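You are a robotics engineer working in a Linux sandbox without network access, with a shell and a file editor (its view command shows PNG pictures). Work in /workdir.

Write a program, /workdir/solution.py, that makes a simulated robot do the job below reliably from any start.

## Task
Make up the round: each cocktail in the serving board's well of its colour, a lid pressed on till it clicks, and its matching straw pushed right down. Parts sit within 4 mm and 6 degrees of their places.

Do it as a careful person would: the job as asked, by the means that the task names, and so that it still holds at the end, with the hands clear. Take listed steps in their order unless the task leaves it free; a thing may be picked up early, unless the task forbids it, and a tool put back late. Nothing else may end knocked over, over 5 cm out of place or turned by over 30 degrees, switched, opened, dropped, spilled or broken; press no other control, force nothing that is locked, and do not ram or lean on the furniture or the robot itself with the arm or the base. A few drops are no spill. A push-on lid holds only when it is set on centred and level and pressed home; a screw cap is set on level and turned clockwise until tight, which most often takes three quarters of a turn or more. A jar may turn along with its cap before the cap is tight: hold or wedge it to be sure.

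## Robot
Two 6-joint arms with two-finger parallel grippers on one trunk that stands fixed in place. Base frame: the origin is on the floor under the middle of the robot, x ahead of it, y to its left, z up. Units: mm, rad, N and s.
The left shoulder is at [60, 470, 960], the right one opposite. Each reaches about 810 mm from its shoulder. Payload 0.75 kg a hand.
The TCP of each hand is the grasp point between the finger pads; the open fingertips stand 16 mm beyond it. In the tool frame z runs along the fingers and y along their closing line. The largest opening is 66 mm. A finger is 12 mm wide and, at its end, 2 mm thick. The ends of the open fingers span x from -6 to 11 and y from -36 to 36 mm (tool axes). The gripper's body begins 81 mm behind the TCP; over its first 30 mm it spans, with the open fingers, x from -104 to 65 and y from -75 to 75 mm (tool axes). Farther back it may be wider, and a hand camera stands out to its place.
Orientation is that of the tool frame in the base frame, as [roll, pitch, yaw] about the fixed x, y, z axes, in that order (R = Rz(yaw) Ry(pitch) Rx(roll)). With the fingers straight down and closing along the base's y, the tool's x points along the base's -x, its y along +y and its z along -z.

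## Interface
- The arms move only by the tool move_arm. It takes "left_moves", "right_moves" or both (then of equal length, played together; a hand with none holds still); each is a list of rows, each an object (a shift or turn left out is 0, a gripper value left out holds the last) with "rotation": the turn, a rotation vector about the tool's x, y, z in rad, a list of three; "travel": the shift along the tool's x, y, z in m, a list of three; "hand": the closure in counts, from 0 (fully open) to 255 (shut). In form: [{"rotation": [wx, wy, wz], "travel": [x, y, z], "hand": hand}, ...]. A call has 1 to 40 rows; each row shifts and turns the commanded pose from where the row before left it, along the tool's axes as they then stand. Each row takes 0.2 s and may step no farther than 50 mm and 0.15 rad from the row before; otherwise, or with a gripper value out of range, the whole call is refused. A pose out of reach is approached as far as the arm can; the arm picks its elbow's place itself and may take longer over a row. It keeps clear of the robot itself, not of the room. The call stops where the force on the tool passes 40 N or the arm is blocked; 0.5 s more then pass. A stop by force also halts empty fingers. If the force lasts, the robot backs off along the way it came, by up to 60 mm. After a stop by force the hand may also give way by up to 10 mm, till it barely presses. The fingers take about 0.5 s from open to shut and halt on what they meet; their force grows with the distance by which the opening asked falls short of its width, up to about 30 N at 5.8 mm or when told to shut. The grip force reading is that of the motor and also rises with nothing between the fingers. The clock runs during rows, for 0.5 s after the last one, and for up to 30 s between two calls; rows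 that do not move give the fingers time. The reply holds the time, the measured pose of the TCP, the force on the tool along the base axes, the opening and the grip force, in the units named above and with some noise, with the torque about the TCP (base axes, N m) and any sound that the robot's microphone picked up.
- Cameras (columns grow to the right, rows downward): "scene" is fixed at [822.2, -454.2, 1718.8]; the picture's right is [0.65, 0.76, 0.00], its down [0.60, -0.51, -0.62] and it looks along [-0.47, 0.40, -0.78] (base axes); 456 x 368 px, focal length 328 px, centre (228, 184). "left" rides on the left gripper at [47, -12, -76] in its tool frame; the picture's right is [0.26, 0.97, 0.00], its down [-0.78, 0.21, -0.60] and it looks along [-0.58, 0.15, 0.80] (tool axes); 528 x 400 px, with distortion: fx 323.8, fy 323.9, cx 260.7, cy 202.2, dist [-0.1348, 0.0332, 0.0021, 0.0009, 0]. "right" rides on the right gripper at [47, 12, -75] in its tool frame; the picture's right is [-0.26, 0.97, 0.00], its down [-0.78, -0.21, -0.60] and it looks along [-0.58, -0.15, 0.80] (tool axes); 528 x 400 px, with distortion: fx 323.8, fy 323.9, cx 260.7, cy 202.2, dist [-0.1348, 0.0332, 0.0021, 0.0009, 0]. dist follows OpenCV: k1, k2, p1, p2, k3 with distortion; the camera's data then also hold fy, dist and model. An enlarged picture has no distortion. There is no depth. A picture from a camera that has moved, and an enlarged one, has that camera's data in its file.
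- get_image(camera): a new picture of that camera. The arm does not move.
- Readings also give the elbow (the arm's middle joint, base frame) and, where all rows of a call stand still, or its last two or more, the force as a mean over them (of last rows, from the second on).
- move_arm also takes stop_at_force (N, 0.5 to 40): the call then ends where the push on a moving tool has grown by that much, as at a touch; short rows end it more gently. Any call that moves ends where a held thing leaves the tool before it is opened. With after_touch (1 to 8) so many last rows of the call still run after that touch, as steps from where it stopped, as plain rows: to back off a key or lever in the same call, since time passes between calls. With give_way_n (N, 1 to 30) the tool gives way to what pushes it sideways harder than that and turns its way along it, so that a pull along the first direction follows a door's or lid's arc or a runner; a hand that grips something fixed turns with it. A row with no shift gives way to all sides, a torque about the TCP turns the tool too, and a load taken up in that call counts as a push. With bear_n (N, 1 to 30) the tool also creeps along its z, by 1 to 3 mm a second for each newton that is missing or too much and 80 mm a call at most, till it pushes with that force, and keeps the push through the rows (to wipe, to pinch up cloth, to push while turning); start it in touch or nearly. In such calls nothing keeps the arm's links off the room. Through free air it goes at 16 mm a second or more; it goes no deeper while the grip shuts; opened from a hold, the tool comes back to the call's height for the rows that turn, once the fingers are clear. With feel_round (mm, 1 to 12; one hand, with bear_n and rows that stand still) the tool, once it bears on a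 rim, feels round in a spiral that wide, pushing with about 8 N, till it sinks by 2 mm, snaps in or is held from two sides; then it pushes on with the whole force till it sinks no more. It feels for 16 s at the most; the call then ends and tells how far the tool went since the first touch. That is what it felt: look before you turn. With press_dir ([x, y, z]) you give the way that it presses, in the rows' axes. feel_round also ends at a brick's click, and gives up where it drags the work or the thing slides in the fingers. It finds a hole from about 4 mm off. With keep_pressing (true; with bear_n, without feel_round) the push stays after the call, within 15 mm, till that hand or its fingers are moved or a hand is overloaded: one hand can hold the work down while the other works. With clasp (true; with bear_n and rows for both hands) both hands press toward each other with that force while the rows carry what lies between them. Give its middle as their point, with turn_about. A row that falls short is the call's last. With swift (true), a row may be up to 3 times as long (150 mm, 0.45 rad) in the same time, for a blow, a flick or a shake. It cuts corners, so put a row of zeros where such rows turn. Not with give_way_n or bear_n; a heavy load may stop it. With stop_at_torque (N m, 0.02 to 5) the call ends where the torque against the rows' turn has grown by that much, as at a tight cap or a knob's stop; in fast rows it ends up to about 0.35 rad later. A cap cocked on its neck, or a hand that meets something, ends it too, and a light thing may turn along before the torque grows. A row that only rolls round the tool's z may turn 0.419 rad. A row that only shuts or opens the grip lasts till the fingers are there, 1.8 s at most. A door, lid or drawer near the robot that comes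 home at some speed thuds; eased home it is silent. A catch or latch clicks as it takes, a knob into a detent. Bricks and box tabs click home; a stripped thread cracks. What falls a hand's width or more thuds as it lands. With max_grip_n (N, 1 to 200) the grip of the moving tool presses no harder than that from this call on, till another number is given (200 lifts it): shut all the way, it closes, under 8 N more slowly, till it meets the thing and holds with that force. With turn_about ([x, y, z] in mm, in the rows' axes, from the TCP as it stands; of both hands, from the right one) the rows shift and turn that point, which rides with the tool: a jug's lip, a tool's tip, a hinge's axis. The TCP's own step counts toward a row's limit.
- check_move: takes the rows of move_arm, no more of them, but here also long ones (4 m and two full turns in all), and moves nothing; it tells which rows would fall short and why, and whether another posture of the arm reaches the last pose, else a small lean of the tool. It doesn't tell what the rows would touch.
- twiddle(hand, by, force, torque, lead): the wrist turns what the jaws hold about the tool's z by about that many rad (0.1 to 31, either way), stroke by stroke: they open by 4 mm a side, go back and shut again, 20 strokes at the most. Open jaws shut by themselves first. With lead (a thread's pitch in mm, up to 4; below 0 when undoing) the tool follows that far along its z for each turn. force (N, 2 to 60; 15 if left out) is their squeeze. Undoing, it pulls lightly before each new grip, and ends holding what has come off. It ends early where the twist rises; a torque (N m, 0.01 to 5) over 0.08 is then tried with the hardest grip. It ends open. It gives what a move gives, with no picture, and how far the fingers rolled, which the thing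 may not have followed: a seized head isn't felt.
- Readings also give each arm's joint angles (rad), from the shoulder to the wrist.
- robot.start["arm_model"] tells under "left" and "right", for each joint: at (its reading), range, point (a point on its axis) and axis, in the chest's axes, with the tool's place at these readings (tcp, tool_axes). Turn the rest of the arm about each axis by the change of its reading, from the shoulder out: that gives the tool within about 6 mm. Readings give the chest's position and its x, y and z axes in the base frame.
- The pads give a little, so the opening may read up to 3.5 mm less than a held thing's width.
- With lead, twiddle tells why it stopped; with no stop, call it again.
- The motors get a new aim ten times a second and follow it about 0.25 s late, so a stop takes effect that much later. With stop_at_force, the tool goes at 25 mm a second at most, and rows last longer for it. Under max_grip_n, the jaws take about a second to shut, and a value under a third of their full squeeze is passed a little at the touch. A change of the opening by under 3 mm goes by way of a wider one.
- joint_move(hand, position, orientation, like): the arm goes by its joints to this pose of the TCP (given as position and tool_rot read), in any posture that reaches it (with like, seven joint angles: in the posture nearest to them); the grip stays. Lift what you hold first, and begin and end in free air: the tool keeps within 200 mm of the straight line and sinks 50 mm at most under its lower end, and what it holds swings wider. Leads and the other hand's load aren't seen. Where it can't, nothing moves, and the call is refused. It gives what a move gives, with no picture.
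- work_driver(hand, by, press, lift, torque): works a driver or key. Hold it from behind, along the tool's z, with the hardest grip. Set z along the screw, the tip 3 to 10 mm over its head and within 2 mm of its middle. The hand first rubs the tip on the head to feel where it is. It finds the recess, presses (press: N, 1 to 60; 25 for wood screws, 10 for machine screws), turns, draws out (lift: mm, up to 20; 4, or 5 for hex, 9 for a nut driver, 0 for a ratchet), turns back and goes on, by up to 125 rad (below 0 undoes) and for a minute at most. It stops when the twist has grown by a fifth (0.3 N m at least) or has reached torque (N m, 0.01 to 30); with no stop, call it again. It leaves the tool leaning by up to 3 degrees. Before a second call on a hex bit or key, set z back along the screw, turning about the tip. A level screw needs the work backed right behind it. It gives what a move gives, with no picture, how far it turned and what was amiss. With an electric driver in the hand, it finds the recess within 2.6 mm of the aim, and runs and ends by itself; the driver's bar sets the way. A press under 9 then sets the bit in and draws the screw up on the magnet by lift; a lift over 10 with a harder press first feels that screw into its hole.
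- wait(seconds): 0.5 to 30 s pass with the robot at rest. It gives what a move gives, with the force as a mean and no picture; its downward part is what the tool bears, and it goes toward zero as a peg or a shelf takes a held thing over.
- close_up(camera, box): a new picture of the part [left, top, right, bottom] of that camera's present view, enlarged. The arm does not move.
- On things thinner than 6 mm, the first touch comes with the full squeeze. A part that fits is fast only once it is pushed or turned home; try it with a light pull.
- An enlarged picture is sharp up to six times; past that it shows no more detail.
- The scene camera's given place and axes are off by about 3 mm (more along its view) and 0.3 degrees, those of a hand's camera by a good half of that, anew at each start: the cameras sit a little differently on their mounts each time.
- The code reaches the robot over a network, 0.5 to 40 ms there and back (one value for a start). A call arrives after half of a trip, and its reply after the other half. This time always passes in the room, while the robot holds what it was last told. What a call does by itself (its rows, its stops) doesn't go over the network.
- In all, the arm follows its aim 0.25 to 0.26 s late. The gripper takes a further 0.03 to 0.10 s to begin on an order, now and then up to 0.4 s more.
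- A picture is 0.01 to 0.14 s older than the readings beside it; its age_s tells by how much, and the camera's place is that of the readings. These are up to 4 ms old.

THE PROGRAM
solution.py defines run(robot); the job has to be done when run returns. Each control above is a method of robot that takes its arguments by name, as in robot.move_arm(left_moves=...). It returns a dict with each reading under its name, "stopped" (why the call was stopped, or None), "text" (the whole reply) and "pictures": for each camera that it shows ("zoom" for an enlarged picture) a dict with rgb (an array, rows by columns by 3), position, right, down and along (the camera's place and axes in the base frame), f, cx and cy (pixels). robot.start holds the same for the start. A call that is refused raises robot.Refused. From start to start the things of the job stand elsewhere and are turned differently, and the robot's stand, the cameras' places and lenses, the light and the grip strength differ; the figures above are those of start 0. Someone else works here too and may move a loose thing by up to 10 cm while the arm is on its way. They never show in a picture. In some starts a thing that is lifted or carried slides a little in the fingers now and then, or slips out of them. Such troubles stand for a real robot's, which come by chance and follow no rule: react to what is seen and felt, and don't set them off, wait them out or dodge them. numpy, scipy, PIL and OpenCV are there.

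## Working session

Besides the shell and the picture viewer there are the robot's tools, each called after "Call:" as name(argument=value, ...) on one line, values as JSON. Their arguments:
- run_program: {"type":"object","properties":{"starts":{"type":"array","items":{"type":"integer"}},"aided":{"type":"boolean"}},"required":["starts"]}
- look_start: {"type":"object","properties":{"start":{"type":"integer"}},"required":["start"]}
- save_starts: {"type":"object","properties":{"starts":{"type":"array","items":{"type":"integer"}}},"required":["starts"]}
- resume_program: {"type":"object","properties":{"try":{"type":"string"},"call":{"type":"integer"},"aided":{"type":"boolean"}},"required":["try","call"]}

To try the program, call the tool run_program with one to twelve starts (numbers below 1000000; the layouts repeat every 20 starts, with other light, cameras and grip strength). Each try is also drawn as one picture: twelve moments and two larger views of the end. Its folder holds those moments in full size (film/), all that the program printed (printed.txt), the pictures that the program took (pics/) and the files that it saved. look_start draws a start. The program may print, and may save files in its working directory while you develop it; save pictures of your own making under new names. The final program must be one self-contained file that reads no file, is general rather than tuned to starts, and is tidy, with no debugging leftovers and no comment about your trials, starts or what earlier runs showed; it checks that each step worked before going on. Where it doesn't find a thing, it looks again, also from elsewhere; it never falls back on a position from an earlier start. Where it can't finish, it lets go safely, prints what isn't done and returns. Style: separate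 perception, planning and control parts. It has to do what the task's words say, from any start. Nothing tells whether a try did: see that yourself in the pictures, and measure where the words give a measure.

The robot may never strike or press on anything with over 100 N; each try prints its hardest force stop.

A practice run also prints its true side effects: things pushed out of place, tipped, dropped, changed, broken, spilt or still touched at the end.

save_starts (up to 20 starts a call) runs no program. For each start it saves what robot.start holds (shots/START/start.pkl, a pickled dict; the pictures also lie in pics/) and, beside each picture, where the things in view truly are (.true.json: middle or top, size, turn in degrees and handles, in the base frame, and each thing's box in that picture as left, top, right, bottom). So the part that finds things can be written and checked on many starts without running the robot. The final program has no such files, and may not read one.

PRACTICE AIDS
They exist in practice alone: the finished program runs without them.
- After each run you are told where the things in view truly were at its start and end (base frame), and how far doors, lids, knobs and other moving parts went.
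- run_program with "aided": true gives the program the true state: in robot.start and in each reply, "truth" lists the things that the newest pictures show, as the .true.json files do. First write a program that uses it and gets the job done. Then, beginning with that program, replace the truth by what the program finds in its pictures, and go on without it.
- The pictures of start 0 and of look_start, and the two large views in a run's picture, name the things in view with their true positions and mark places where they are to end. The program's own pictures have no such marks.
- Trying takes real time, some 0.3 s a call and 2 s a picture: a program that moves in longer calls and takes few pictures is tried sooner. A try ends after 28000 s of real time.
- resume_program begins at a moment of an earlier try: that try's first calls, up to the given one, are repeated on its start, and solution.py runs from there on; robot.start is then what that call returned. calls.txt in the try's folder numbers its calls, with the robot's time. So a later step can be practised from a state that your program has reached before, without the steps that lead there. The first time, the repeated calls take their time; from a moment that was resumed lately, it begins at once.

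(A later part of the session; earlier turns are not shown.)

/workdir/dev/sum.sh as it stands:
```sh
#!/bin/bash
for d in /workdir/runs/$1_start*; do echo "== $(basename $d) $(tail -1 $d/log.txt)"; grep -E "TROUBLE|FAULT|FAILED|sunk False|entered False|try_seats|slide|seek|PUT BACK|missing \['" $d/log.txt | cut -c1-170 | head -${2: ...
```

Call:
run_program(starts=[33,34,35,36,37,38,39,40,41,42,43,44], aided=true)

```text
start 33: the program ran to its end; ended at 617 s after 457 calls; force stops 0; side effects: none; picture: runs/023_start33/film.png
truly, at the start (base frame, mm): serving board middle [375.0, -40.0, 864.0], turned -90.0 degrees; teal cocktail middle [415.0, -297.0, 889.0], turned -168.0 degrees; teal straw middle [344.0, 409.0, 926.0], turned -109.0 degrees; yellow cocktail middle [283.0, -375.0, 889.0], turned -35.0 degrees; yellow straw middle [280.0, 431.0, 926.0], turned -109.0 degrees; red cocktail middle [427.0, -484.0, 889.0], turned -170.0 degrees; red straw middle [376.0, 398.0, 926.0], turned -109.0 degrees; purple cocktail middle [279.0, -276.0, 889.0], turned 24.0 degrees; purple straw middle [312.0, 420.0, 926.0], turned -109.0 degrees; cup lid middle [297.0, 183.0, 862.0], turned -97.0 degrees; cup lid middle [291.0, 316.0, 862.0], turned -87.0 degrees; cup lid middle [407.0, 193.0, 862.0], turned -148.0 degrees; cup lid middle [392.0, 312.0, 862.0], turned -86.0 degrees; jigger middle [540.0, 170.0, 894.0], turned -90.0 degrees; straw stand middle [328.0, 415.0, 870.0], turned -19.0 degrees; sponge middle [540.0, 330.0, 866.0]
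truly, at the end (base frame, mm): serving board middle [375.0, -40.0, 864.0], turned -90.0 degrees; teal cocktail middle [385.0, 89.0, 895.0], turned -163.0 degrees; teal straw middle [385.0, 89.0, 930.0], turned -150.0 degrees; yellow cocktail middle [385.0, 4.0, 895.0], turned -4.0 degrees; yellow straw middle [385.0, 5.0, 930.0], turned -164.0 degrees; red cocktail middle [385.0, -84.0, 895.0], turned -118.0 degrees; red straw middle [385.0, -83.0, 930.0], turned -146.0 degrees; purple cocktail middle [385.0, -170.0, 895.0], turned 24.0 degrees; purple straw middle [386.0, -170.0, 930.0], turned 147.0 degrees; cup lid middle [385.0, -170.0, 940.0], turned -143.0 degrees; cup lid middle [385.0, -84.0, 940.0], turned -143.0 degrees; cup lid middle [385.0, 4.0, 940.0], turned -165.0 degrees; cup lid middle [385.0, 89.0, 940.0], turned -100.0 degrees; straw stand middle [328.0, 415.0, 870.0], turned -19.0 degrees; tall glass middle [380.0, 620.0, 925.0], turned -90.0 degrees; shaker lid middle [580.0, 500.0, 1004.0], turned -90.0 degrees

start 34: the program ran to its end; ended at 747 s after 550 calls; force stops 0; side effects: none; picture: runs/023_start34/film.png
truly, at the start (base frame, mm): serving board middle [416.0, -135.0, 864.0], turned -93.0 degrees; teal cocktail middle [439.0, -384.0, 889.0], turned -79.0 degrees; teal straw middle [454.0, 297.0, 926.0], turned -106.0 degrees; yellow cocktail middle [347.0, -499.0, 889.0], turned -63.0 degrees; yellow straw middle [389.0, 316.0, 926.0], turned -106.0 degrees; red cocktail middle [462.0, -544.0, 889.0], turned 72.0 degrees; red straw middle [487.0, 288.0, 926.0], turned -106.0 degrees; purple cocktail middle [325.0, -390.0, 889.0], turned 25.0 degrees; purple straw middle [422.0, 307.0, 926.0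], turned -106.0 degrees; cup lid middle [335.0, 108.0, 862.0], turned -93.0 degrees; cup lid middle [320.0, 199.0, 862.0], turned -80.0 degrees; cup lid middle [444.0, 102.0, 862.0], turned -97.0 degrees; cup lid middle [456.0, 198.0, 862.0], turned -105.0 degrees; tumbler middle [370.0, 660.0, 896.0], turned -90.0 degrees; tall glass middle [430.0, 520.0, 925.0], turned -90.0 degrees; plastic cup middle [565.0, -160.0, 887.0], turned 30.0 degrees
truly, at the end (base frame, mm): serving board middle [415.0, -136.0, 864.0], turned -93.0 degrees; teal cocktail middle [433.0, -8.0, 895.0], turned -45.0 degrees; teal straw middle [432.0, -8.0, 930.0], turned -145.0 degrees; yellow cocktail middle [428.0, -94.0, 895.0], turned -11.0 degrees; yellow straw middle [427.0, -94.0, 930.0], turned -156.0 degrees; red cocktail middle [423.0, -180.0, 895.0], turned 119.0 degrees; red straw middle [424.0, -180.0, 930.0], turned 150.0 degrees; purple cocktail middle [418.0, -266.0, 895.0], turned 49.0 degrees; purple straw middle [418.0, -266.0, 930.0], turned 135.0 degrees; cup lid middle [428.0, -94.0, 940.0], turned -113.0 degrees; cup lid middle [423.0, -180.0, 940.0], turned -120.0 degrees; cup lid middle [418.0, -266.0, 940.0], turned -144.0 degrees; cup lid middle [433.0, -8.0, 940.0], turned -143.0 degrees; tall glass middle [430.0, 520.0, 925.0], turned -90.0 degrees; straw stand middle [438.0, 302.0, 870.0], turned -16.0 degrees; tumbler middle [370.0, 660.0, 896.0], turned -90.0 degrees

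start 35: the program ran to its end; ended at 680 s after 487 calls; force stops 0; side effects: none; picture: runs/023_start35/film.png
truly, at the start (base frame, mm): serving board middle [354.0, -53.0, 864.0], turned -96.0 degrees; teal cocktail middle [388.0, -295.0, 889.0], turned 143.0 degrees; teal straw middle [391.0, 442.0, 926.0], turned -62.0 degrees; yellow cocktail middle [316.0, -426.0, 889.0], turned 74.0 degrees; yellow straw middle [331.0, 409.0, 926.0], turned -62.0 degrees; red cocktail middle [418.0, -413.0, 889.0], turned -95.0 degrees; red straw middle [421.0, 458.0, 926.0], turned -62.0 degrees; purple cocktail middle [288.0, -306.0, 889.0], turned 23.0 degrees; purple straw middle [361.0, 426.0, 926.0], turned -62.0 degrees; cup lid middle [279.0, 178.0, 862.0], turned -80.0 degrees; cup lid middle [321.0, 324.0, 862.0], turned -83.0 degrees; cup lid middle [378.0, 188.0, 862.0], turned -110.0 degrees; cup lid middle [420.0, 284.0, 862.0], turned 100.0 degrees; plastic cup middle [515.0, -60.0, 887.0], turned 30.0 degrees; jigger middle [540.0, 170.0, 894.0], turned -90.0 degrees; straw stand middle [376.0, 434.0, 870.0], turned 28.0 degrees
truly, at the end (base frame, mm): serving board middle [354.0, -53.0, 864.0], turned -96.0 degrees; teal cocktail middle [378.0, 73.0, 895.0], turned 154.0 degrees; teal straw middle [378.0, 74.0, 930.0], turned -109.0 degrees; yellow cocktail middle [369.0, -11.0, 895.0], turned 130.0 degrees; yellow straw middle [369.0, -10.0, 930.0], turned -106.0 degrees; red cocktail middle [360.0, -98.0, 895.0], turned -56.0 degrees; red straw middle [360.0, -98.0, 930.0], turned -153.0 degrees; purple cocktail middle [351.0, -184.0, 895.0], turned 32.0 degrees; purple straw middle [351.0, -184.0, 930.0], turned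 151.0 degrees; cup lid middle [351.0, -184.0, 940.0], turned -126.0 degrees; cup lid middle [360.0, -98.0, 940.0], turned -145.0 degrees; cup lid middle [378.0, 73.0, 940.0], turned -120.0 degrees; cup lid middle [369.0, -11.0, 940.0], turned 72.0 degrees; straw stand middle [372.0, 435.0, 870.0], turned 28.0 degrees; tall glass middle [380.0, 620.0, 925.0], turned -90.0 degrees; shaker lid middle [580.0, 500.0, 1004.0], turned -90.0 degrees
Trouble: the red cup is not where it was

start 36: the program ran to its end; ended at 821 s after 615 calls; force stops 0; side effects: none; picture: runs/023_start36/film.png
truly, at the start (base frame, mm): serving board middle [383.0, 64.0, 864.0], turned -87.0 degrees; teal cocktail middle [358.0, -221.0, 889.0], turned 3.0 degrees; teal straw middle [413.0, 498.0, 926.0], turned -81.0 degrees; yellow cocktail middle [270.0, -228.0, 889.0], turned -74.0 degrees; yellow straw middle [345.0, 488.0, 926.0], turned -81.0 degrees; red cocktail middle [308.0, -364.0, 889.0], turned 52.0 degrees; red straw middle [446.0, 503.0, 926.0], turned -81.0 degrees; purple cocktail middle [270.0, -139.0, 889.0], turned -85.0 degrees; purple straw middle [379.0, 493.0, 926.0], turned -81.0 degrees; cup lid middle [272.0, 259.0, 862.0], turned -93.0 degrees; cup lid middle [293.0, 395.0, 862.0], turned -116.0 degrees; cup lid middle [370.0, 294.0, 862.0], turned -102.0 degrees; cup lid middle [426.0, 400.0, 862.0], turned -44.0 degrees; coaster middle [530.0, -370.0, 853.0], turned -90.0 degrees; plastic cup middle [525.0, -230.0, 887.0], turned 110.0 degrees; coaster middle [660.0, -330.0, 853.0], turned -70.0 degrees
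truly, at the end (base frame, mm): serving board middle [383.0, 64.0, 864.0], turned -87.0 degrees; teal cocktail middle [387.0, 195.0, 895.0], turned 63.0 degrees; teal straw middle [386.0, 195.0, 930.0], turned -127.0 degrees; yellow cocktail middle [391.0, 108.0, 895.0], turned -35.0 degrees; yellow straw middle [391.0, 109.0, 930.0], turned -135.0 degrees; red cocktail middle [396.0, 22.0, 895.0], turned 94.0 degrees; red straw middle [396.0, 22.0, 930.0], turned -141.0 degrees; purple cocktail middle [400.0, -64.0, 895.0], turned -109.0 degrees; purple straw middle [401.0, -63.0, 930.0], turned -145.0 degrees; cup lid middle [396.0, 22.0, 940.0], turned -100.0 degrees; cup lid middle [400.0, -64.0, 940.0], turned -175.0 degrees; cup lid middle [391.0, 108.0, 940.0], turned -121.0 degrees; cup lid middle [387.0, 195.0, 940.0], turned -82.0 degrees; straw stand middle [394.0, 495.0, 870.0], turned 9.0 degrees; sponge middle [540.0, 430.0, 866.0]; tall glass middle [380.0, 720.0, 925.0], turned -90.0 degrees
Trouble: the left arm cannot bring the purple cup to its place
Trouble: the left arm cannot bring the purple cup to its place
Trouble: the left arm cannot bring the purple cup to its place
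Trouble: the left arm was stopped: out of reach
Trouble: the left arm was stopped: out of reach
Trouble: the purple cup is not where it was
Trouble: the left arm was stopped: out of reach

start 37: the program ran to its end; ended at 603 s after 447 calls; force stops 0; side effects: none; picture: runs/023_start37/film.png
truly, at the start (base frame, mm): serving board middle [375.0, -90.0, 864.0], turned -90.0 degrees; teal cocktail middle [417.0, -369.0, 889.0], turned -127.0 degrees; teal straw middle [391.0, 324.0, 926.0], turned -89.0 degrees; yellow cocktail middle [302.0, -563.0, 889.0], turned -107.0 degrees; yellow straw middle [323.0, 322.0, 926.0], turned -89.0 degrees; red cocktail middle [411.0, -469.0, 889.0], turned -133.0 degrees; red straw middle [425.0, 324.0, 926.0], turned -89.0 degrees; purple cocktail middle [301.0, -340.0, 889.0], turned -54.0 degrees; purple straw middle [357.0, 323.0, 926.0], turned -89.0 degrees; cup lid middle [310.0, 145.0, 862.0], turned -108.0 degrees; cup lid middle [295.0, 241.0, 862.0], turned -85.0 degrees; cup lid middle [444.0, 152.0, 862.0], turned 116.0 degrees; cup lid middle [401.0, 246.0, 862.0], turned -90.0 degrees; plastic cup middle [515.0, -110.0, 887.0], turned 30.0 degrees; straw stand middle [374.0, 323.0, 870.0], turned 1.0 degrees; jigger middle [540.0, 120.0, 894.0], turned -90.0 degrees
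truly, at the end (base frame, mm): serving board middle [375.0, -90.0, 864.0], turned -90.0 degrees; teal cocktail middle [386.0, 38.0, 895.0], turned -67.0 degrees; teal straw middle [386.0, 39.0, 930.0], turned -136.0 degrees; yellow cocktail middle [385.0, -48.0, 895.0], turned -32.0 degrees; yellow straw middle [385.0, -48.0, 930.0], turned -146.0 degrees; red cocktail middle [386.0, -134.0, 895.0], turned -89.0 degrees; red straw middle [386.0, -134.0, 930.0], turned 149.0 degrees; purple cocktail middle [385.0, -219.0, 895.0], turned -44.0 degrees; purple straw middle [355.0, 324.0, 926.0], turned -90.0 degrees; cup lid middle [386.0, -134.0, 940.0], turned -111.0 degrees; cup lid middle [386.0, 38.0, 940.0], turned -74.0 degrees; cup lid middle [385.0, -48.0, 940.0], turned 99.0 degrees; cup lid middle [401.0, 246.0, 862.0], turned -90.0 degrees; tall glass middle [380.0, 570.0, 925.0], turned -90.0 degrees; straw stand middle [372.0, 324.0, 870.0], turned 0.0 degrees; shaker lid middle [580.0, 450.0, 1004.0], turned -90.0 degrees
Not done: the purple cocktail has no lid pressed on
Not done: the purple straw is not pushed down

start 38: the program ran to its end; ended at 616 s after 452 calls; force stops 0; side effects: none; picture: runs/023_start38/film.png
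truly, at the start (base frame, mm): serving board middle [336.0, 6.0, 864.0], turned -97.0 degrees; teal cocktail middle [468.0, -152.0, 889.0], turned 161.0 degrees; teal straw middle [328.0, 468.0, 926.0], turned -61.0 degrees; yellow cocktail middle [266.0, -425.0, 889.0], turned 13.0 degrees; yellow straw middle [269.0, 436.0, 926.0], turned -61.0 degrees; red cocktail middle [395.0, -337.0, 889.0], turned -47.0 degrees; red straw middle [358.0, 485.0, 926.0], turned -61.0 degrees; purple cocktail middle [284.0, -240.0, 889.0], turned 19.0 degrees; purple straw middle [298.0, 452.0, 926.0], turned -61.0 degrees; cup lid middle [300.0, 246.0, 862.0], turned -105.0 degrees; cup lid middle [296.0, 354.0, 862.0], turned -86.0 degrees; cup lid middle [404.0, 241.0, 862.0], turned -87.0 degrees; cup lid middle [397.0, 342.0, 862.0], turned -85.0 degrees; straw stand middle [313.0, 460.0, 870.0], turned 29.0 degrees; plastic cup middle [515.0, -10.0, 887.0], turned 30.0 degrees; sponge middle [540.0, 380.0, 866.0]
truly, at the end (base frame, mm): serving board middle [336.0, 6.0, 864.0], turned -97.0 degrees; teal cocktail middle [361.0, 133.0, 895.0], turned -152.0 degrees; teal straw middle [360.0, 133.0, 930.0], turned -109.0 degrees; yellow cocktail middle [352.0, 47.0, 895.0], turned 74.0 degrees; yellow straw middle [351.0, 48.0, 930.0], turned -104.0 degrees; red cocktail middle [342.0, -38.0, 895.0], turned -13.0 degrees; red straw middle [342.0, -37.0, 930.0], turned -155.0 degrees; purple cocktail middle [331.0, -123.0, 895.0], turned 30.0 degrees; purple straw middle [332.0, -122.0, 930.0], turned 132.0 degrees; cup lid middle [352.0, 47.0, 940.0], turned -117.0 degrees; cup lid middle [361.0, 133.0, 940.0], turned -105.0 degrees; cup lid middle [331.0, -123.0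, 940.0], turned -88.0 degrees; cup lid middle [342.0, -38.0, 940.0], turned -125.0 degrees; straw stand middle [313.0, 461.0, 870.0], turned 29.0 degrees; tall glass middle [380.0, 670.0, 925.0], turned -90.0 degrees; shaker lid middle [580.0, 550.0, 1004.0], turned -90.0 degrees

start 39: the program ran to its end; ended at 715 s after 521 calls; force stops 0; side effects: none; picture: runs/023_start39/film.png
truly, at the start (base frame, mm): serving board middle [371.0, -98.0, 864.0], turned -87.0 degrees; teal cocktail middle [422.0, -330.0, 889.0], turned -75.0 degrees; teal straw middle [328.0, 367.0, 926.0], turned -102.0 degrees; yellow cocktail middle [290.0, -512.0, 889.0], turned -89.0 degrees; yellow straw middle [261.0, 381.0, 926.0], turned -102.0 degrees; red cocktail middle [386.0, -512.0, 889.0], turned -84.0 degrees; red straw middle [361.0, 361.0, 926.0], turned -102.0 degrees; purple cocktail middle [329.0, -376.0, 889.0], turned 0.0 degrees; purple straw middle [294.0, 374.0, 926.0], turned -102.0 degrees; cup lid middle [279.0, 148.0, 862.0], turned 54.0 degrees; cup lid middle [298.0, 254.0, 862.0], turned 6.0 degrees; cup lid middle [424.0, 141.0, 862.0], turned -63.0 degrees; cup lid middle [421.0, 257.0, 862.0], turned -92.0 degrees; straw stand middle [311.0, 371.0, 870.0], turned -12.0 degrees; plastic cup middle [515.0, -110.0, 887.0], turned 30.0 degrees; jigger middle [540.0, 120.0, 894.0], turned -90.0 degrees
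truly, at the end (base frame, mm): serving board middle [371.0, -98.0, 864.0], turned -87.0 degrees; teal cocktail middle [376.0, 30.0, 895.0], turned -38.0 degrees; teal straw middle [376.0, 30.0, 930.0], turned -134.0 degrees; yellow cocktail middle [379.0, -55.0, 895.0], turned -27.0 degrees; yellow straw middle [380.0, -55.0, 930.0], turned -159.0 degrees; red cocktail middle [383.0, -140.0, 895.0], turned -32.0 degrees; red straw middle [383.0, -140.0, 930.0], turned 142.0 degrees; purple cocktail middle [388.0, -228.0, 895.0], turned 6.0 degrees; purple straw middle [387.0, -228.0, 930.0], turned 173.0 degrees; cup lid middle [383.0, -140.0, 940.0], turned 39.0 degrees; cup lid middle [376.0, 30.0, 940.0], turned -7.0 degrees; cup lid middle [379.0, -55.0, 940.0], turned -79.0 degrees; cup lid middle [388.0, -228.0, 940.0], turned -146.0 degrees; straw stand middle [308.0, 372.0, 870.0], turned -12.0 degrees; tall glass middle [380.0, 570.0, 925.0], turned -90.0 degrees; shaker lid middle [580.0, 450.0, 1004.0], turned -90.0 degrees
Trouble: the purple cup is not where it was

start 40: the program ran to its end; ended at 766 s after 577 calls; force stops 0; side effects: none; picture: runs/023_start40/film.png
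truly, at the start (base frame, mm): serving board middle [468.0, 7.0, 864.0], turned -87.0 degrees; teal cocktail middle [503.0, -254.0, 889.0], turned 7.0 degrees; teal straw middle [468.0, 488.0, 926.0], turned -53.0 degrees; yellow cocktail middle [379.0, -346.0, 889.0], turned -48.0 degrees; yellow straw middle [413.0, 447.0, 926.0], turned -53.0 degrees; red cocktail middle [514.0, -364.0, 889.0], turned -159.0 degrees; red straw middle [495.0, 508.0, 926.0], turned -53.0 degrees; purple cocktail middle [396.0, -241.0, 889.0], turned 33.0 degrees; purple straw middle [440.0, 467.0, 926.0], turned -53.0 degrees; cup lid middle [372.0, 238.0, 862.0], turned -78.0 degrees; cup lid middle [388.0, 361.0, 862.0], turned -96.0 degrees; cup lid middle [525.0, 235.0, 862.0], turned 84.0 degrees; cup lid middle [529.0, 330.0, 862.0], turned 104.0 degrees; straw stand middle [454.0, 478.0, 870.0], turned 37.0 degrees; sponge middle [640.0, 380.0, 866.0]; jigger middle [640.0, 220.0, 894.0], turned -90.0 degrees
truly, at the end (base frame, mm): serving board middle [468.0, 7.0, 864.0], turned -87.0 degrees; teal cocktail middle [472.0, 138.0, 895.0], turned 44.0 degrees; teal straw middle [472.0, 138.0, 930.0], turned -96.0 degrees; yellow cocktail middle [476.0, 51.0, 895.0], turned 10.0 degrees; yellow straw middle [476.0, 52.0, 930.0], turned -92.0 degrees; red cocktail middle [482.0, -35.0, 895.0], turned -118.0 degrees; red straw middle [483.0, -35.0, 930.0], turned 157.0 degrees; purple cocktail middle [486.0, -120.0, 895.0], turned 38.0 degrees; purple straw middle [486.0, -121.0, 930.0], turned 156.0 degrees; cup lid middle [476.0, 51.0, 940.0], turned -88.0 degrees; cup lid middle [472.0, 138.0, 940.0], turned -101.0 degrees; cup lid middle [486.0, -120.0, 940.0],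 turned 36.0 degrees; cup lid middle [482.0, -35.0, 940.0], turned 42.0 degrees; straw stand middle [452.0, 479.0, 870.0], turned 36.0 degrees; tall glass middle [480.0, 670.0, 925.0], turned -90.0 degrees; coaster middle [630.0, -420.0, 853.0], turned -90.0 degrees
Trouble: the lid is not where it was

start 41: the program ran to its end; ended at 734 s after 545 calls; force stops 0; side effects: none; picture: runs/023_start41/film.png
truly, at the start (base frame, mm): serving board middle [479.0, -105.0, 864.0], turned -91.0 degrees; teal cocktail middle [495.0, -325.0, 889.0], turned -92.0 degrees; teal straw middle [430.0, 373.0, 926.0], turned -76.0 degrees; yellow cocktail middle [422.0, -457.0, 889.0], turned -69.0 degrees; yellow straw middle [364.0, 357.0, 926.0], turned -76.0 degrees; red cocktail middle [521.0, -448.0, 889.0], turned 75.0 degrees; red straw middle [463.0, 381.0, 926.0], turned -76.0 degrees; purple cocktail middle [393.0, -340.0, 889.0], turned 122.0 degrees; purple straw middle [397.0, 365.0, 926.0], turned -76.0 degrees; cup lid middle [429.0, 128.0, 862.0], turned -87.0 degrees; cup lid middle [366.0, 275.0, 862.0], turned -88.0 degrees; cup lid middle [538.0, 141.0, 862.0], turned -161.0 degrees; cup lid middle [513.0, 262.0, 862.0], turned -62.0 degrees; straw stand middle [414.0, 369.0, 870.0], turned 14.0 degrees; plastic cup middle [615.0, -110.0, 887.0], turned 30.0 degrees; jigger middle [640.0, 120.0, 894.0], turned -90.0 degrees
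truly, at the end (base frame, mm): serving board middle [478.0, -105.0, 864.0], turned -91.0 degrees; teal cocktail middle [490.0, 24.0, 895.0], turned -90.0 degrees; teal straw middle [490.0, 23.0, 930.0], turned -122.0 degrees; yellow cocktail middle [489.0, -63.0, 895.0], turned -32.0 degrees; yellow straw middle [489.0, -63.0, 930.0], turned -107.0 degrees; red cocktail middle [488.0, -148.0, 895.0], turned 109.0 degrees; red straw middle [489.0, -148.0, 930.0], turned 137.0 degrees; purple cocktail middle [487.0, -234.0, 895.0], turned 162.0 degrees; purple straw middle [487.0, -234.0, 930.0], turned -166.0 degrees; cup lid middle [488.0, -148.0, 940.0], turned -80.0 degrees; cup lid middle [490.0, 24.0, 940.0], turned -127.0 degrees; cup lid middle [489.0, -63.0, 940.0], turned 153.0 degrees; cup lid middle [487.0, -234.0, 940.0], turned -115.0 degrees; straw stand middle [412.0, 371.0, 870.0], turned 13.0 degrees; tall glass middle [480.0, 570.0, 925.0], turned -90.0 degrees; tumbler middle [420.0, 710.0, 896.0], turned -90.0 degrees

start 42: the program ran to its end; ended at 639 s after 479 calls; force stops 0; side effects: none; picture: runs/023_start42/film.png
truly, at the start (base frame, mm): serving board middle [382.0, 56.0, 864.0], turned -89.0 degrees; teal cocktail middle [409.0, -196.0, 889.0], turned -120.0 degrees; teal straw middle [354.0, 523.0, 926.0], turned -74.0 degrees; yellow cocktail middle [317.0, -272.0, 889.0], turned 101.0 degrees; yellow straw middle [289.0, 505.0, 926.0], turned -74.0 degrees; red cocktail middle [385.0, -413.0, 889.0], turned 114.0 degrees; red straw middle [387.0, 532.0, 926.0], turned -74.0 degrees; purple cocktail middle [277.0, -173.0, 889.0], turned 34.0 degrees; purple straw middle [322.0, 514.0, 926.0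], turned -74.0 degrees; cup lid middle [284.0, 291.0, 862.0], turned 66.0 degrees; cup lid middle [277.0, 414.0, 862.0], turned -94.0 degrees; cup lid middle [419.0, 281.0, 862.0], turned -90.0 degrees; cup lid middle [422.0, 420.0, 862.0], turned 98.0 degrees; coaster middle [530.0, -370.0, 853.0], turned -90.0 degrees; plastic cup middle [525.0, -230.0, 887.0], turned 110.0 degrees; straw stand middle [338.0, 518.0, 870.0], turned 16.0 degrees
truly, at the end (base frame, mm): serving board middle [382.0, 56.0, 864.0], turned -89.0 degrees; teal cocktail middle [390.0, 186.0, 895.0], turned -70.0 degrees; teal straw middle [389.0, 187.0, 930.0], turned -128.0 degrees; yellow cocktail middle [391.0, 100.0, 895.0], turned 93.0 degrees; yellow straw middle [391.0, 100.0, 930.0], turned -129.0 degrees; red cocktail middle [394.0, 13.0, 895.0], turned 170.0 degrees; red straw middle [393.0, 13.0, 930.0], turned -140.0 degrees; purple cocktail middle [394.0, -72.0, 895.0], turned 29.0 degrees; purple straw middle [394.0, -71.0, 930.0], turned -154.0 degrees; cup lid middle [394.0, 13.0, 940.0], turned 51.0 degrees; cup lid middle [394.0, -71.0, 940.0], turned -158.0 degrees; cup lid middle [390.0, 186.0, 940.0], turned -104.0 degrees; cup lid middle [391.0, 100.0, 940.0], turned 57.0 degrees; straw stand middle [337.0, 518.0, 870.0], turned 16.0 degrees; sponge middle [540.0, 430.0, 866.0]; tall glass middle [380.0, 720.0, 925.0], turned -90.0 degrees
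Trouble: the teal cup is not where it was

start 43: the program ran to its end; ended at 681 s after 502 calls; force stops 0; side effects: none; picture: runs/023_start43/film.png
truly, at the start (base frame, mm): serving board middle [440.0, 14.0, 864.0], turned -90.0 degrees; teal cocktail middle [453.0, -219.0, 889.0], turned 39.0 degrees; teal straw middle [429.0, 475.0, 926.0], turned -94.0 degrees; yellow cocktail middle [363.0, -324.0, 889.0], turned -12.0 degrees; yellow straw middle [361.0, 480.0, 926.0], turned -94.0 degrees; red cocktail middle [451.0, -427.0, 889.0], turned -106.0 degrees; red straw middle [463.0, 472.0, 926.0], turned -94.0 degrees; purple cocktail middle [332.0, -219.0, 889.0], turned 127.0 degrees; purple straw middle [395.0, 478.0, 926.0], turned -94.0 degrees; cup lid middle [316.0, 216.0, 862.0], turned -1.0 degrees; cup lid middle [346.0, 360.0, 862.0], turned 170.0 degrees; cup lid middle [471.0, 253.0, 862.0], turned 103.0 degrees; cup lid middle [465.0, 362.0, 862.0], turned -98.0 degrees; plastic cup middle [565.0, -10.0, 887.0], turned 30.0 degrees; straw stand middle [412.0, 476.0, 870.0], turned -4.0 degrees; plastic cup middle [620.0, 70.0, 887.0], turned -10.0 degrees
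truly, at the end (base frame, mm): serving board middle [440.0, 14.0, 864.0], turned -90.0 degrees; teal cocktail middle [449.0, 143.0, 895.0], turned 93.0 degrees; teal straw middle [449.0, 144.0, 930.0], turned -140.0 degrees; yellow cocktail middle [450.0, 57.0, 895.0], turned -16.0 degrees; yellow straw middle [450.0, 58.0, 930.0], turned -146.0 degrees; red cocktail middle [451.0, -29.0, 895.0], turned -54.0 degrees; red straw middle [451.0, -29.0, 930.0], turned 131.0 degrees; purple cocktail middle [450.0, -115.0, 895.0], turned 125.0 degrees; purple straw middle [450.0, -115.0, 930.0], turned 170.0 degrees; cup lid middle [449.0, 143.0, 940.0], turned 4.0 degrees; cup lid middle [450.0, -115.0, 940.0], turned 153.0 degrees; cup lid middle [451.0, -29.0, 940.0], turned 99.0 degrees; cup lid middle [450.0, 57.0, 940.0], turned -126.0 degrees; straw stand middle [412.0, 476.0, 870.0], turned -4.0 degrees; tall glass middle [430.0, 670.0, 925.0], turned -90.0 degrees; shaker lid middle [630.0, 550.0, 1004.0], turned -90.0 degrees

start 44: the program ran to its end; ended at 768 s after 554 calls; force stops 0; side effects: none; picture: runs/023_start44/film.png
truly, at the start (base frame, mm): serving board middle [467.0, -49.0, 864.0], turned -97.0 degrees; teal cocktail middle [463.0, -281.0, 889.0], turned -104.0 degrees; teal straw middle [464.0, 395.0, 926.0], turned -96.0 degrees; yellow cocktail middle [389.0, -409.0, 889.0], turned 78.0 degrees; yellow straw middle [396.0, 402.0, 926.0], turned -96.0 degrees; red cocktail middle [508.0, -384.0, 889.0], turned -46.0 degrees; red straw middle [498.0, 392.0, 926.0], turned -96.0 degrees; purple cocktail middle [367.0, -307.0, 889.0], turned 83.0 degrees; purple straw middle [430.0, 399.0, 926.0], turned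 -96.0 degrees; cup lid middle [392.0, 186.0, 862.0], turned -89.0 degrees; cup lid middle [389.0, 297.0, 862.0], turned -102.0 degrees; cup lid middle [559.0, 199.0, 862.0], turned -100.0 degrees; cup lid middle [510.0, 297.0, 862.0], turned -88.0 degrees; straw stand middle [447.0, 397.0, 870.0], turned -6.0 degrees; jigger middle [640.0, 170.0, 894.0], turned -90.0 degrees; plastic cup middle [615.0, -60.0, 887.0], turned 30.0 degrees
truly, at the end (base frame, mm): serving board middle [467.0, -48.0, 864.0], turned -97.0 degrees; teal cocktail middle [492.0, 78.0, 895.0], turned -55.0 degrees; teal straw middle [491.0, 79.0, 930.0], turned -127.0 degrees; yellow cocktail middle [483.0, -8.0, 895.0], turned 117.0 degrees; yellow straw middle [483.0, -8.0, 930.0], turned -152.0 degrees; red cocktail middle [473.0, -92.0, 895.0], turned -13.0 degrees; red straw middle [473.0, -92.0, 930.0], turned 163.0 degrees; purple cocktail middle [461.0, -178.0, 895.0], turned 89.0 degrees; purple straw middle [461.0, -177.0, 930.0], turned 161.0 degrees; cup lid middle [461.0, -178.0, 940.0], turned -128.0 degrees; cup lid middle [473.0, -92.0, 940.0], turned -158.0 degrees; cup lid middle [483.0, -8.0, 940.0], turned -120.0 degrees; cup lid middle [492.0, 78.0, 940.0], turned -129.0 degrees; straw stand middle [447.0, 397.0, 870.0], turned -6.0 degrees; tall glass middle [480.0, 620.0, 925.0], turned -90.0 degrees; tumbler middle [420.0, 760.0, 896.0], turned -90.0 degrees
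Trouble: the teal cup is not where it was
```

```bash
cd /workdir; dev/sum.sh 023 14; echo; grep -vE "moved|press|enter" runs/023_start37/log.txt | cut -c1-200 | awk 'NR<14 || /PICK|survey|seek|REGROUP/' | tail -60
```

```text
== 023_start33  616.4 END real 1153 cpu 125 pics 166
 377.9   try_seats 26 lid 0.72 -> 0.72 [0. 0. 0.] [0. 0. 0.]
== 023_start34  746.5 END real 1319 cpu 158 pics 200
  12.3  survey f0 missing ['red straw'] 0.97 0.90 0.79 0.88 0.85 0.92 0.90 0.90 0.88 0.86 0.60 0.81 0.61
  12.3  survey f3 missing ['red straw'] 0.98 0.89 0.89 0.78 0.87 0.84 0.87 0.86 0.87 0.86 0.83 0.90 0.77
  41.0   seek red straw [ 0.  0. 70.] ln0.0 T[487. 288. 856.]/0 on None MISSING
  41.0  survey f5 missing ['red straw'] 0.00 1.00 0.00 0.00 0.00 0.00 0.65 1.00 0.00 0.00 0.00 0.00 0.00
  45.6   seek red straw [488.6 290.1 924.7] ln0.4 T[-1.6 -2.1  1.3]/0 on stand 
== 023_start35  679.9 END real 1244 cpu 132 pics 177
  13.0  survey f0 missing ['lid'] 0.96 0.99 1.00 0.98 0.99 1.00 0.90 0.85 0.85 0.98 0.94 0.94 0.95
  13.0  survey f3 missing ['lid'] 0.97 0.99 0.99 0.97 0.98 0.98 0.87 0.82 0.85 0.97 0.92 0.97 0.96
  37.9   seek lid [324.8 326.3 862.1] ln0.0 T[-3.8 -2.3 -0.1]/0 on None 
 141.0  look f18 FAILED red cup [ 426.8 -411.5  889. ] ln0.0 T[-76.8  11.5   0. ]/0 m0.12/122
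 141.0 TROUBLE the red cup is not where it was
 153.4   seek red cup [ 357.7 -397.2  889. ] ln0.0 T[-7.7 -2.8  0. ]/0 on None 
 408.8   try_seats 26 lid 0.74 -> 0.74 [0. 0. 0.] [0. 0. 0.]
== 023_start36  820.5 END real 1368 cpu 152 pics 211
  65.3   try_seats 26 purple cup 0.19 -> 0.86 [  3.2 -19.3 -10.6] [ -0.4 -22.6   0.1]
  65.3 TROUBLE the left arm cannot bring the purple cup to its place
  82.5 TROUBLE the left arm cannot bring the purple cup to its place
  95.8 TROUBLE the left arm cannot bring the purple cup to its place
 101.7 PUT BACK purple cup
 112.5 TROUBLE the left arm was stopped: out of reach
 114.8 PUT BACK purple cup
 131.7 TROUBLE the left arm was stopped: out of reach
 142.8   seek purple cup [242.4 -88.9 889. ] ln0.0 T[11.6 -7.1 -0. ]/0 on None 
 321.1  look f40 FAILED purple cup [241.2 -88.2 889.1] ln0.0 T[44.8 34.2 -0.1]/0 m0.08/118 [purple straw 0.26/61] [yellow straw 0.31/61]
 321.1 TROUBLE the purple cup is not where it was
 334.4   seek purple cup [274.3 -46.6 889. ] ln0.0 T[11.7 -7.4 -0. ]/0 on None 
 611.7 TROUBLE the left arm was stopped: out of reach
== 023_start37  603.3 END real 1101 cpu 123 pics 158
 102.1   try_seats 26 yellow cup 0.39 -> 0.93 [ 2.  -1.5 -7.8] [ 1.9 -2.9 -0.8]
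 534.4   slide 4.0
== 023_start38  615.7 END real 1150 cpu 132 pics 171
 184.6   try_seats 26 purple cup 0.34 -> 0.90 [ 3.2  1.6 -9.4] [ 1.8 -3.2 -0.7]
 363.5   try_seats 26 lid 0.72 -> 0.72 [0. 0. 0.] [0. 0. 0.]
 499.0   slide -13.0
 499.0   try_seats 1 red straw 0.95 -> 0.95 [0. 0. 0.] [ 0. -0. -0.]
== 023_start39  714.6 END real 1277 cpu 145 pics 192
 163.2  look f22 FAILED purple cup [ 330.6 -371.6  889. ] ln0.0 T[-72.6  64.6  -0. ]/0 m0.00/118
 163.2 TROUBLE the purple cup is not where it was
 175.3   seek purple cup [ 260.  -301.9  889. ] ln0.0 T[-2.  -5.1 -0. ]/0 on None 
== 023_start40  765.4 END real 1308 cpu 141 pics 204
 431.2  look f54 FAILED lid [390.  367.8 862.1] ln0.0 T[  25.  -103.8   -0.1]/0 m0.05/121
 431.2 TROUBLE the lid is not where it was
 446.5   seek lid [416.  270.5 862.1] ln0.0 T[-1.  -6.5 -0.1]/0 on None 
== 023_start41  733.4 END real 1301 cpu 167 pics 193
 115.9   try_seats 26 yellow cup 0.28 -> 0.92 [  7.3  -0.2 -12.1] [  1.2 -10.4  -0.4]
 200.1   try_seats 26 purple cup 0.22 -> 0.75 [ 19.4   6.8 -12.8] [  0.3 -22.2  -0. ]
== 023_start42  639.1 END real 1176 cpu 117 pics 182
  79.6  look f9 FAILED teal cup [275.9  26.2 889. ] ln0.0 T[-22.9  60.8  -0. ]/0 m0.06/128
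  79.6 TROUBLE the teal cup is not where it was
  94.9   seek teal cup [240.4  90.1 889. ] ln0.0 T[12.6 -3.1 -0. ]/0 on None 
== 023_start43  680.9 END real 1214 cpu 144 pics 187
  66.7   try_seats 26 teal cup 0.23 -> 0.88 [  4.3   1.8 -11.7] [ 0.4 -6.2 -0.1]
 552.6   try_seats 26 purple straw 0.75 -> 0.75 [0. 0. 0.] [0. 0. 0.]
== 023_start44  767.9 END real 1339 cpu 166 pics 203
  91.5  look f9 FAILED teal cup [379.9  43.7 889. ] ln0.0 T[-6.9 65.3  0. ]/0 m0.08/122
  91.5 TROUBLE the teal cup is not where it was
 105.3   seek teal cup [370.8 102.7 889. ] ln0.0 T[2.2 6.3 0. ]/0 on None 
 253.8   try_seats 26 purple cup 0.44 -> 0.93 [ 1.1  0.5 -6.4] [ 0.2 -0.3 -0.1]
 478.2   try_seats 26 lid 0.75 -> 0.75 [0. 0. 0.] [0. 0. 0.]
 486.6   try_seats 26 lid 0.74 -> 0.74 [0. 0. 0.] [0. 0. 0.]
 558.8   try_seats 26 red straw 0.74 -> 0.74 [0. 0. 0.] [0. 0. 0.]

   2.5 REGROUP []
  12.9  survey f0 missing [] 0.96 0.91 0.98 0.93 0.99 0.97 0.91 0.86 0.86 0.84 0.93 0.70 0.92 0.90
  12.9  sight f1 True left [ 1.8 -0.2  2.2  2.1  1.6  0.8] 0.86/1060
  12.9  sight f2 True right [ 9.  -0.9  1.8  3.4 -0.2  3.3] 0.93/1189
  12.9  survey f3 missing [] 0.97 0.94 0.98 0.88 0.99 0.91 0.84 0.87 0.86 0.84 0.96 0.82 0.95 0.94
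  39.8 PICK right teal cup cost 0.4 tilt 20 az -5 h 52.0 to board [391.7  34.8 855.8] True
  44.8  look f4 ok teal cup [ 424.3 -373.1  889. ] ln0.0 T[-7.3  4.1  0. ]/0 m0.95/120
  47.7  look f5 ok teal cup [ 424.2 -373.2  889. ] ln0.0 T[-7.2  4.2  0. ]/0 m0.96/128
  58.7  look f6 ok teal cup [403.4  36.4 983.2] ln0.6 T[-5.4  4.6 -0.2]/1 m0.87/85,0.84/77,1.00/100 board [381.1 -94.6 863.8] ln0.0 T[-6.1  4.6  0.2]/0 m1.00/138,0.99/261,1.00/5
  63.6  look f7 ok teal cup [392.8  35.  927.2] ln0.3 T[-5.8  4.   0.8]/0 m0.92/78,0.89/82,0.89/100 board [381.2 -94.5 863.8] ln0.0 T[-6.2  4.5  0.2]/0 m0.92/86,0.98/162,0.91/23
  69.0  look f8 ok teal cup [390.6  34.8 910.6] ln0.4 T[-5.6  4.2  0.4]/0 m0.97/62,0.98/66,0.95/86 board [381.2 -94.4 863.9] ln0.0 T[-6.2  4.4  0.1]/0 m0.89/74,0.99/134,1.00/31
  74.4   sunk True [-0.2 -1.4  0. ] 
  77.2  look f9 ok teal cup [391.5  33.1 894.8] ln0.2 T[-5.5  4.9  0.2]/0 m0.76/106,0.95/106,0.96/106
  77.2 PICK right yellow cup cost 0.0 tilt 25 az -21 h 52.0 to board [392.2 -51.4 855.9] True
 131.2 PICK right red cup cost 0.0 tilt 25 az -1 h 52.0 to board [ 392.5 -137.6  855.9] True
 169.5 PICK right purple cup cost 0.0 tilt 25 az 27 h 52.0 to board [ 392.8 -223.5  855.9] True
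 219.6 PICK right lid cost 3.2 tilt 35 az 57 h 20.0 to red cup [ 392.2 -138.6  928.1] True
 266.6 PICK left lid cost 2.6 tilt 25 az -39 h 20.0 to yellow cup [390.6 -52.4 928.3] True
 306.8 PICK left lid cost 2.5 tilt 10 az -64 h 20.0 to teal cup [391.3  33.3 928.6] True
 356.8 PICK left red straw cost 10.5 tilt 29 az -2 h 128.0 to None [ 332.4   25.6 1014.9] False
 376.0 PICK right red straw cost 6.3 tilt 60 az 91 h 60.0 to lid [ 392.4 -138.3  859.9] True
 434.7 PICK left yellow straw cost 0.6 tilt 40 az 1 h 128.0 to lid [391.5 -51.6 860.2] True
 483.5 PICK left teal straw cost 1.7 tilt 25 az -4 h 128.0 to lid [392.1  34.  860.4] True
 538.2 REGROUP []
 548.1  survey f64 missing [] 0.86 0.74 0.78 0.00 0.00 0.52 0.85 0.83 0.84 0.85 0.85 0.75 0.90 0.82
 554.6 REGROUP []
 554.6  survey f66 missing [] 0.86 0.96 0.80 0.00 0.00 0.57 0.85 0.85 0.84 0.86 0.94 0.78 0.90 0.83
 563.1  survey f69 missing [] 0.00 1.00 0.00 0.00 0.00 0.00 0.93 0.00 0.00 0.00 1.00 0.00 0.00 0.00
 567.2  survey f71 missing [] 1.00 1.00 0.00 0.00 0.00 0.00 0.91 0.00 0.00 0.00 1.00 0.00 0.00 0.00
 571.3  survey f73 missing [] 0.93 0.99 0.00 0.00 0.18 0.56 0.85 0.00 0.87 0.87 1.00 0.00 0.94 1.00
 577.1  survey f75 missing [] 0.00 0.96 0.00 0.00 0.00 0.00 0.85 0.00 0.00 0.00 1.00 0.00 0.00 0.00
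 585.6  survey f77 missing [] 1.00 0.00 0.00 0.00 0.00 0.00 0.00 0.00 0.00 0.00 0.00 0.00 0.00 0.00
 589.6  survey f79 missing [] 0.94 0.00 0.93 0.00 0.00 0.00 0.00 0.90 0.00 0.00 0.00 0.00 0.00 0.00
 593.7  survey f81 missing [] 0.93 0.00 0.88 0.20 0.25 0.64 0.00 0.84 0.78 0.83 0.00 1.00 0.84 1.00
 599.7  survey f83 missing [] 0.96 0.00 0.81 0.00 0.00 0.00 0.00 0.00 0.00 0.00 0.00 0.00 0.00 0.00
```

```bash
cd /workdir; grep -vE "moved|press|enter" runs/023_start36/log.txt | cut -c1-260 | sed -n 5,42p; grep -B8 -A6 "611.7 TROUBLE" runs/023_start36/log.txt | cut -c1-300
```

```text
  12.2  survey f3 missing [] 0.96 0.97 0.98 0.97 0.92 0.91 0.89 0.89 0.85 0.87 1.00 0.94 0.92 0.99
  44.0 PICK left purple cup cost 0.1 tilt 30 az -72 h 52.0 to board [390.7 -57.  856.2] True
  51.0  look f4 ok purple cup [ 258.4 -131.3  889.1] ln0.0 T[11.6 -7.7 -0.1]/0 m0.94/127
  56.0  look f5 ok purple cup [ 258.3 -131.1  889. ] ln0.0 T[11.7 -7.9 -0. ]/0 m0.87/117
  65.3   try_seats 26 purple cup 0.19 -> 0.86 [  3.2 -19.3 -10.6] [ -0.4 -22.6   0.1]
  65.3  look f6 ok purple cup [393.6 -62.6 977.1] ln23.8 T[11.4 -6.4 -0.1]/24 m0.82/88,0.85/109,0.95/78 board [372.1  71.4 864.2] ln0.0 T[10.9 -7.4 -0.2]/0 m0.97/194,1.00/3,0.92/255 [stand 0.39/49]
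  65.3 TROUBLE the left arm cannot bring the purple cup to its place
  72.9 REGROUP ['purple cup']
  76.5  survey f7 missing [] 0.94 0.93 0.90 0.76 0.94 0.98 0.86 0.90 0.85 0.89 1.00 0.73 0.91 1.00
  76.5  look f8 ok
  82.5 TROUBLE the left arm cannot bring the purple cup to its place
  84.8 REGROUP ['purple cup']
  88.4  survey f9 missing [] 0.95 0.95 0.89 1.00 0.92 0.98 0.87 0.89 0.86 0.89 0.98 0.92 0.91 0.99
  88.4  look f10 ok
  95.8 TROUBLE the left arm cannot bring the purple cup to its place
  98.1 REGROUP ['purple cup']
 101.7  survey f11 missing [] 0.94 0.93 0.90 1.00 0.92 0.99 0.87 0.88 0.86 0.90 0.98 0.93 0.91 0.99
 101.7  look f12 ok
 101.7 PUT BACK purple cup
 112.5    TEXT ['left hand out of reach, approached as far as the arm can: row 1 (row 1: the arm is stretched; short by 20.0 mm and 0.035 rad)']
 112.5 TROUBLE the left arm was stopped: out of reach
 114.8 REGROUP ['purple cup']
 114.8  survey f13 missing [] 0.95 0.90 0.82 1.00 0.96 1.00 0.86 0.88 0.85 0.89 0.98 0.92 0.90 0.99
 114.8  look f14 ok
 114.8 PUT BACK purple cup
 131.7    TEXT ['left hand out of reach, approached as far as the arm can: row 2 (row 2: the arm is stretched; short by 11.0 mm and 0.017 rad)']
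 131.7 TROUBLE the left arm was stopped: out of reach
 135.7 REGROUP []
 142.8   seek purple cup [242.4 -88.9 889. ] ln0.0 T[11.6 -7.1 -0. ]/0 on None 
 142.8  survey f15 missing [] 0.95 0.95 0.98 1.00 0.96 1.00 0.88 0.89 0.89 0.90 0.98 0.92 0.92 0.99
 142.8  look f16 ok
 151.7 PICK right teal cup cost 4.1 tilt 20 az 32 h 52.0 to None [274.9  96.  850. ] False
 155.7  look f17 ok teal cup [ 346.3 -214.2  889.1] ln0.0 T[11.7 -6.8 -0.1]/0 m0.80/128
 158.7  look f18 ok teal cup [ 346.4 -214.3  889.1] ln0.0 T[11.6 -6.7 -0.1]/0 m0.76/128
 171.9  look f19 ok teal cup [281.4  99.2 983.4] ln0.3 T[11.6 -7.2  0.6]/0 m0.89/63,0.78/85,0.94/99
 176.2  look f20 ok teal cup [275.3  96.3 897.6] ln0.4 T[10.7 -7.3  0.4]/0 m0.73/62,0.94/85,0.75/99
 182.2   sunk True [0.  0.  0.2] 
 185.2  look f21 ok teal cup [274.5  95.7 889. ] ln0.0 T[11.5 -6.7 -0. ]/0 m0.88/102,0.91/128,0.79/120
 579.9    press 0.0 [-0.4 -0.1  0.2] [-1.4  2.   3.9]
 579.9   sunk True [-0.4 -0.1  0.2] snap
 582.8  look f68 ok lid [374.9 201.7 940.9] ln0.2 T[11.1 -7.7 -0.9]/0 m0.94/136,0.88/134,0.88/98
 582.8   placed [-0.5  0.3  0.3] holds True
 589.5 PICK left purple straw cost 5.5 tilt 35 az 6 h 128.0 to lid [389.1 -56.6 860.4] True
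 594.6  look f69 ok purple straw [367.8 501.8 925.4] ln0.1 T[11.2 -8.8  0.6]/0 m1.00/31
 596.8  look f70 ok purple straw [367.7 502.  925.3] ln0.2 T[11.3 -9.   0.7]/0 m0.97/30
 611.7    TEXT ['left hand out of reach, approached as far as the arm can: row 3 (row 3: the arm is stretched; short by 3.0 mm and 0.0 rad)']
 611.7 TROUBLE the left arm was stopped: out of reach
 612.8    press 0.0 [  7.    8.8 116.8] [-1.2  1.9 -0. ]
 614.0 REGROUP ['purple straw']
 618.8  survey f71 missing [] 0.80 0.97 0.79 0.09 0.25 0.51 0.74 0.91 0.88 0.91 0.76 0.76 0.89 0.99
 618.8  look f72 ok
 628.1  look f73 ok purple straw [ 389.4  -56.8 1058.6] ln1.6 T[11.6 -7.2 -3.6]/2 m0.97/68,1.00/30,0.73/67 lid [388.9 -57.  940.9] ln0.4 T[11.1 -7.  -0.9]/0 m0.77/136,0.00/0,0.79/136
 631.6  look f74 ok purple straw [ 389.4  -55.2 1032.8] ln0.6 T[10.6 -6.8 -1.8]/0 m0.99/69,1.00/31,0.94/68 lid [388.9 -57.1 941. ] ln0.2 T[11.1 -6.9 -1. ]/0 m0.77/131,0.00/0,0.81/134
```

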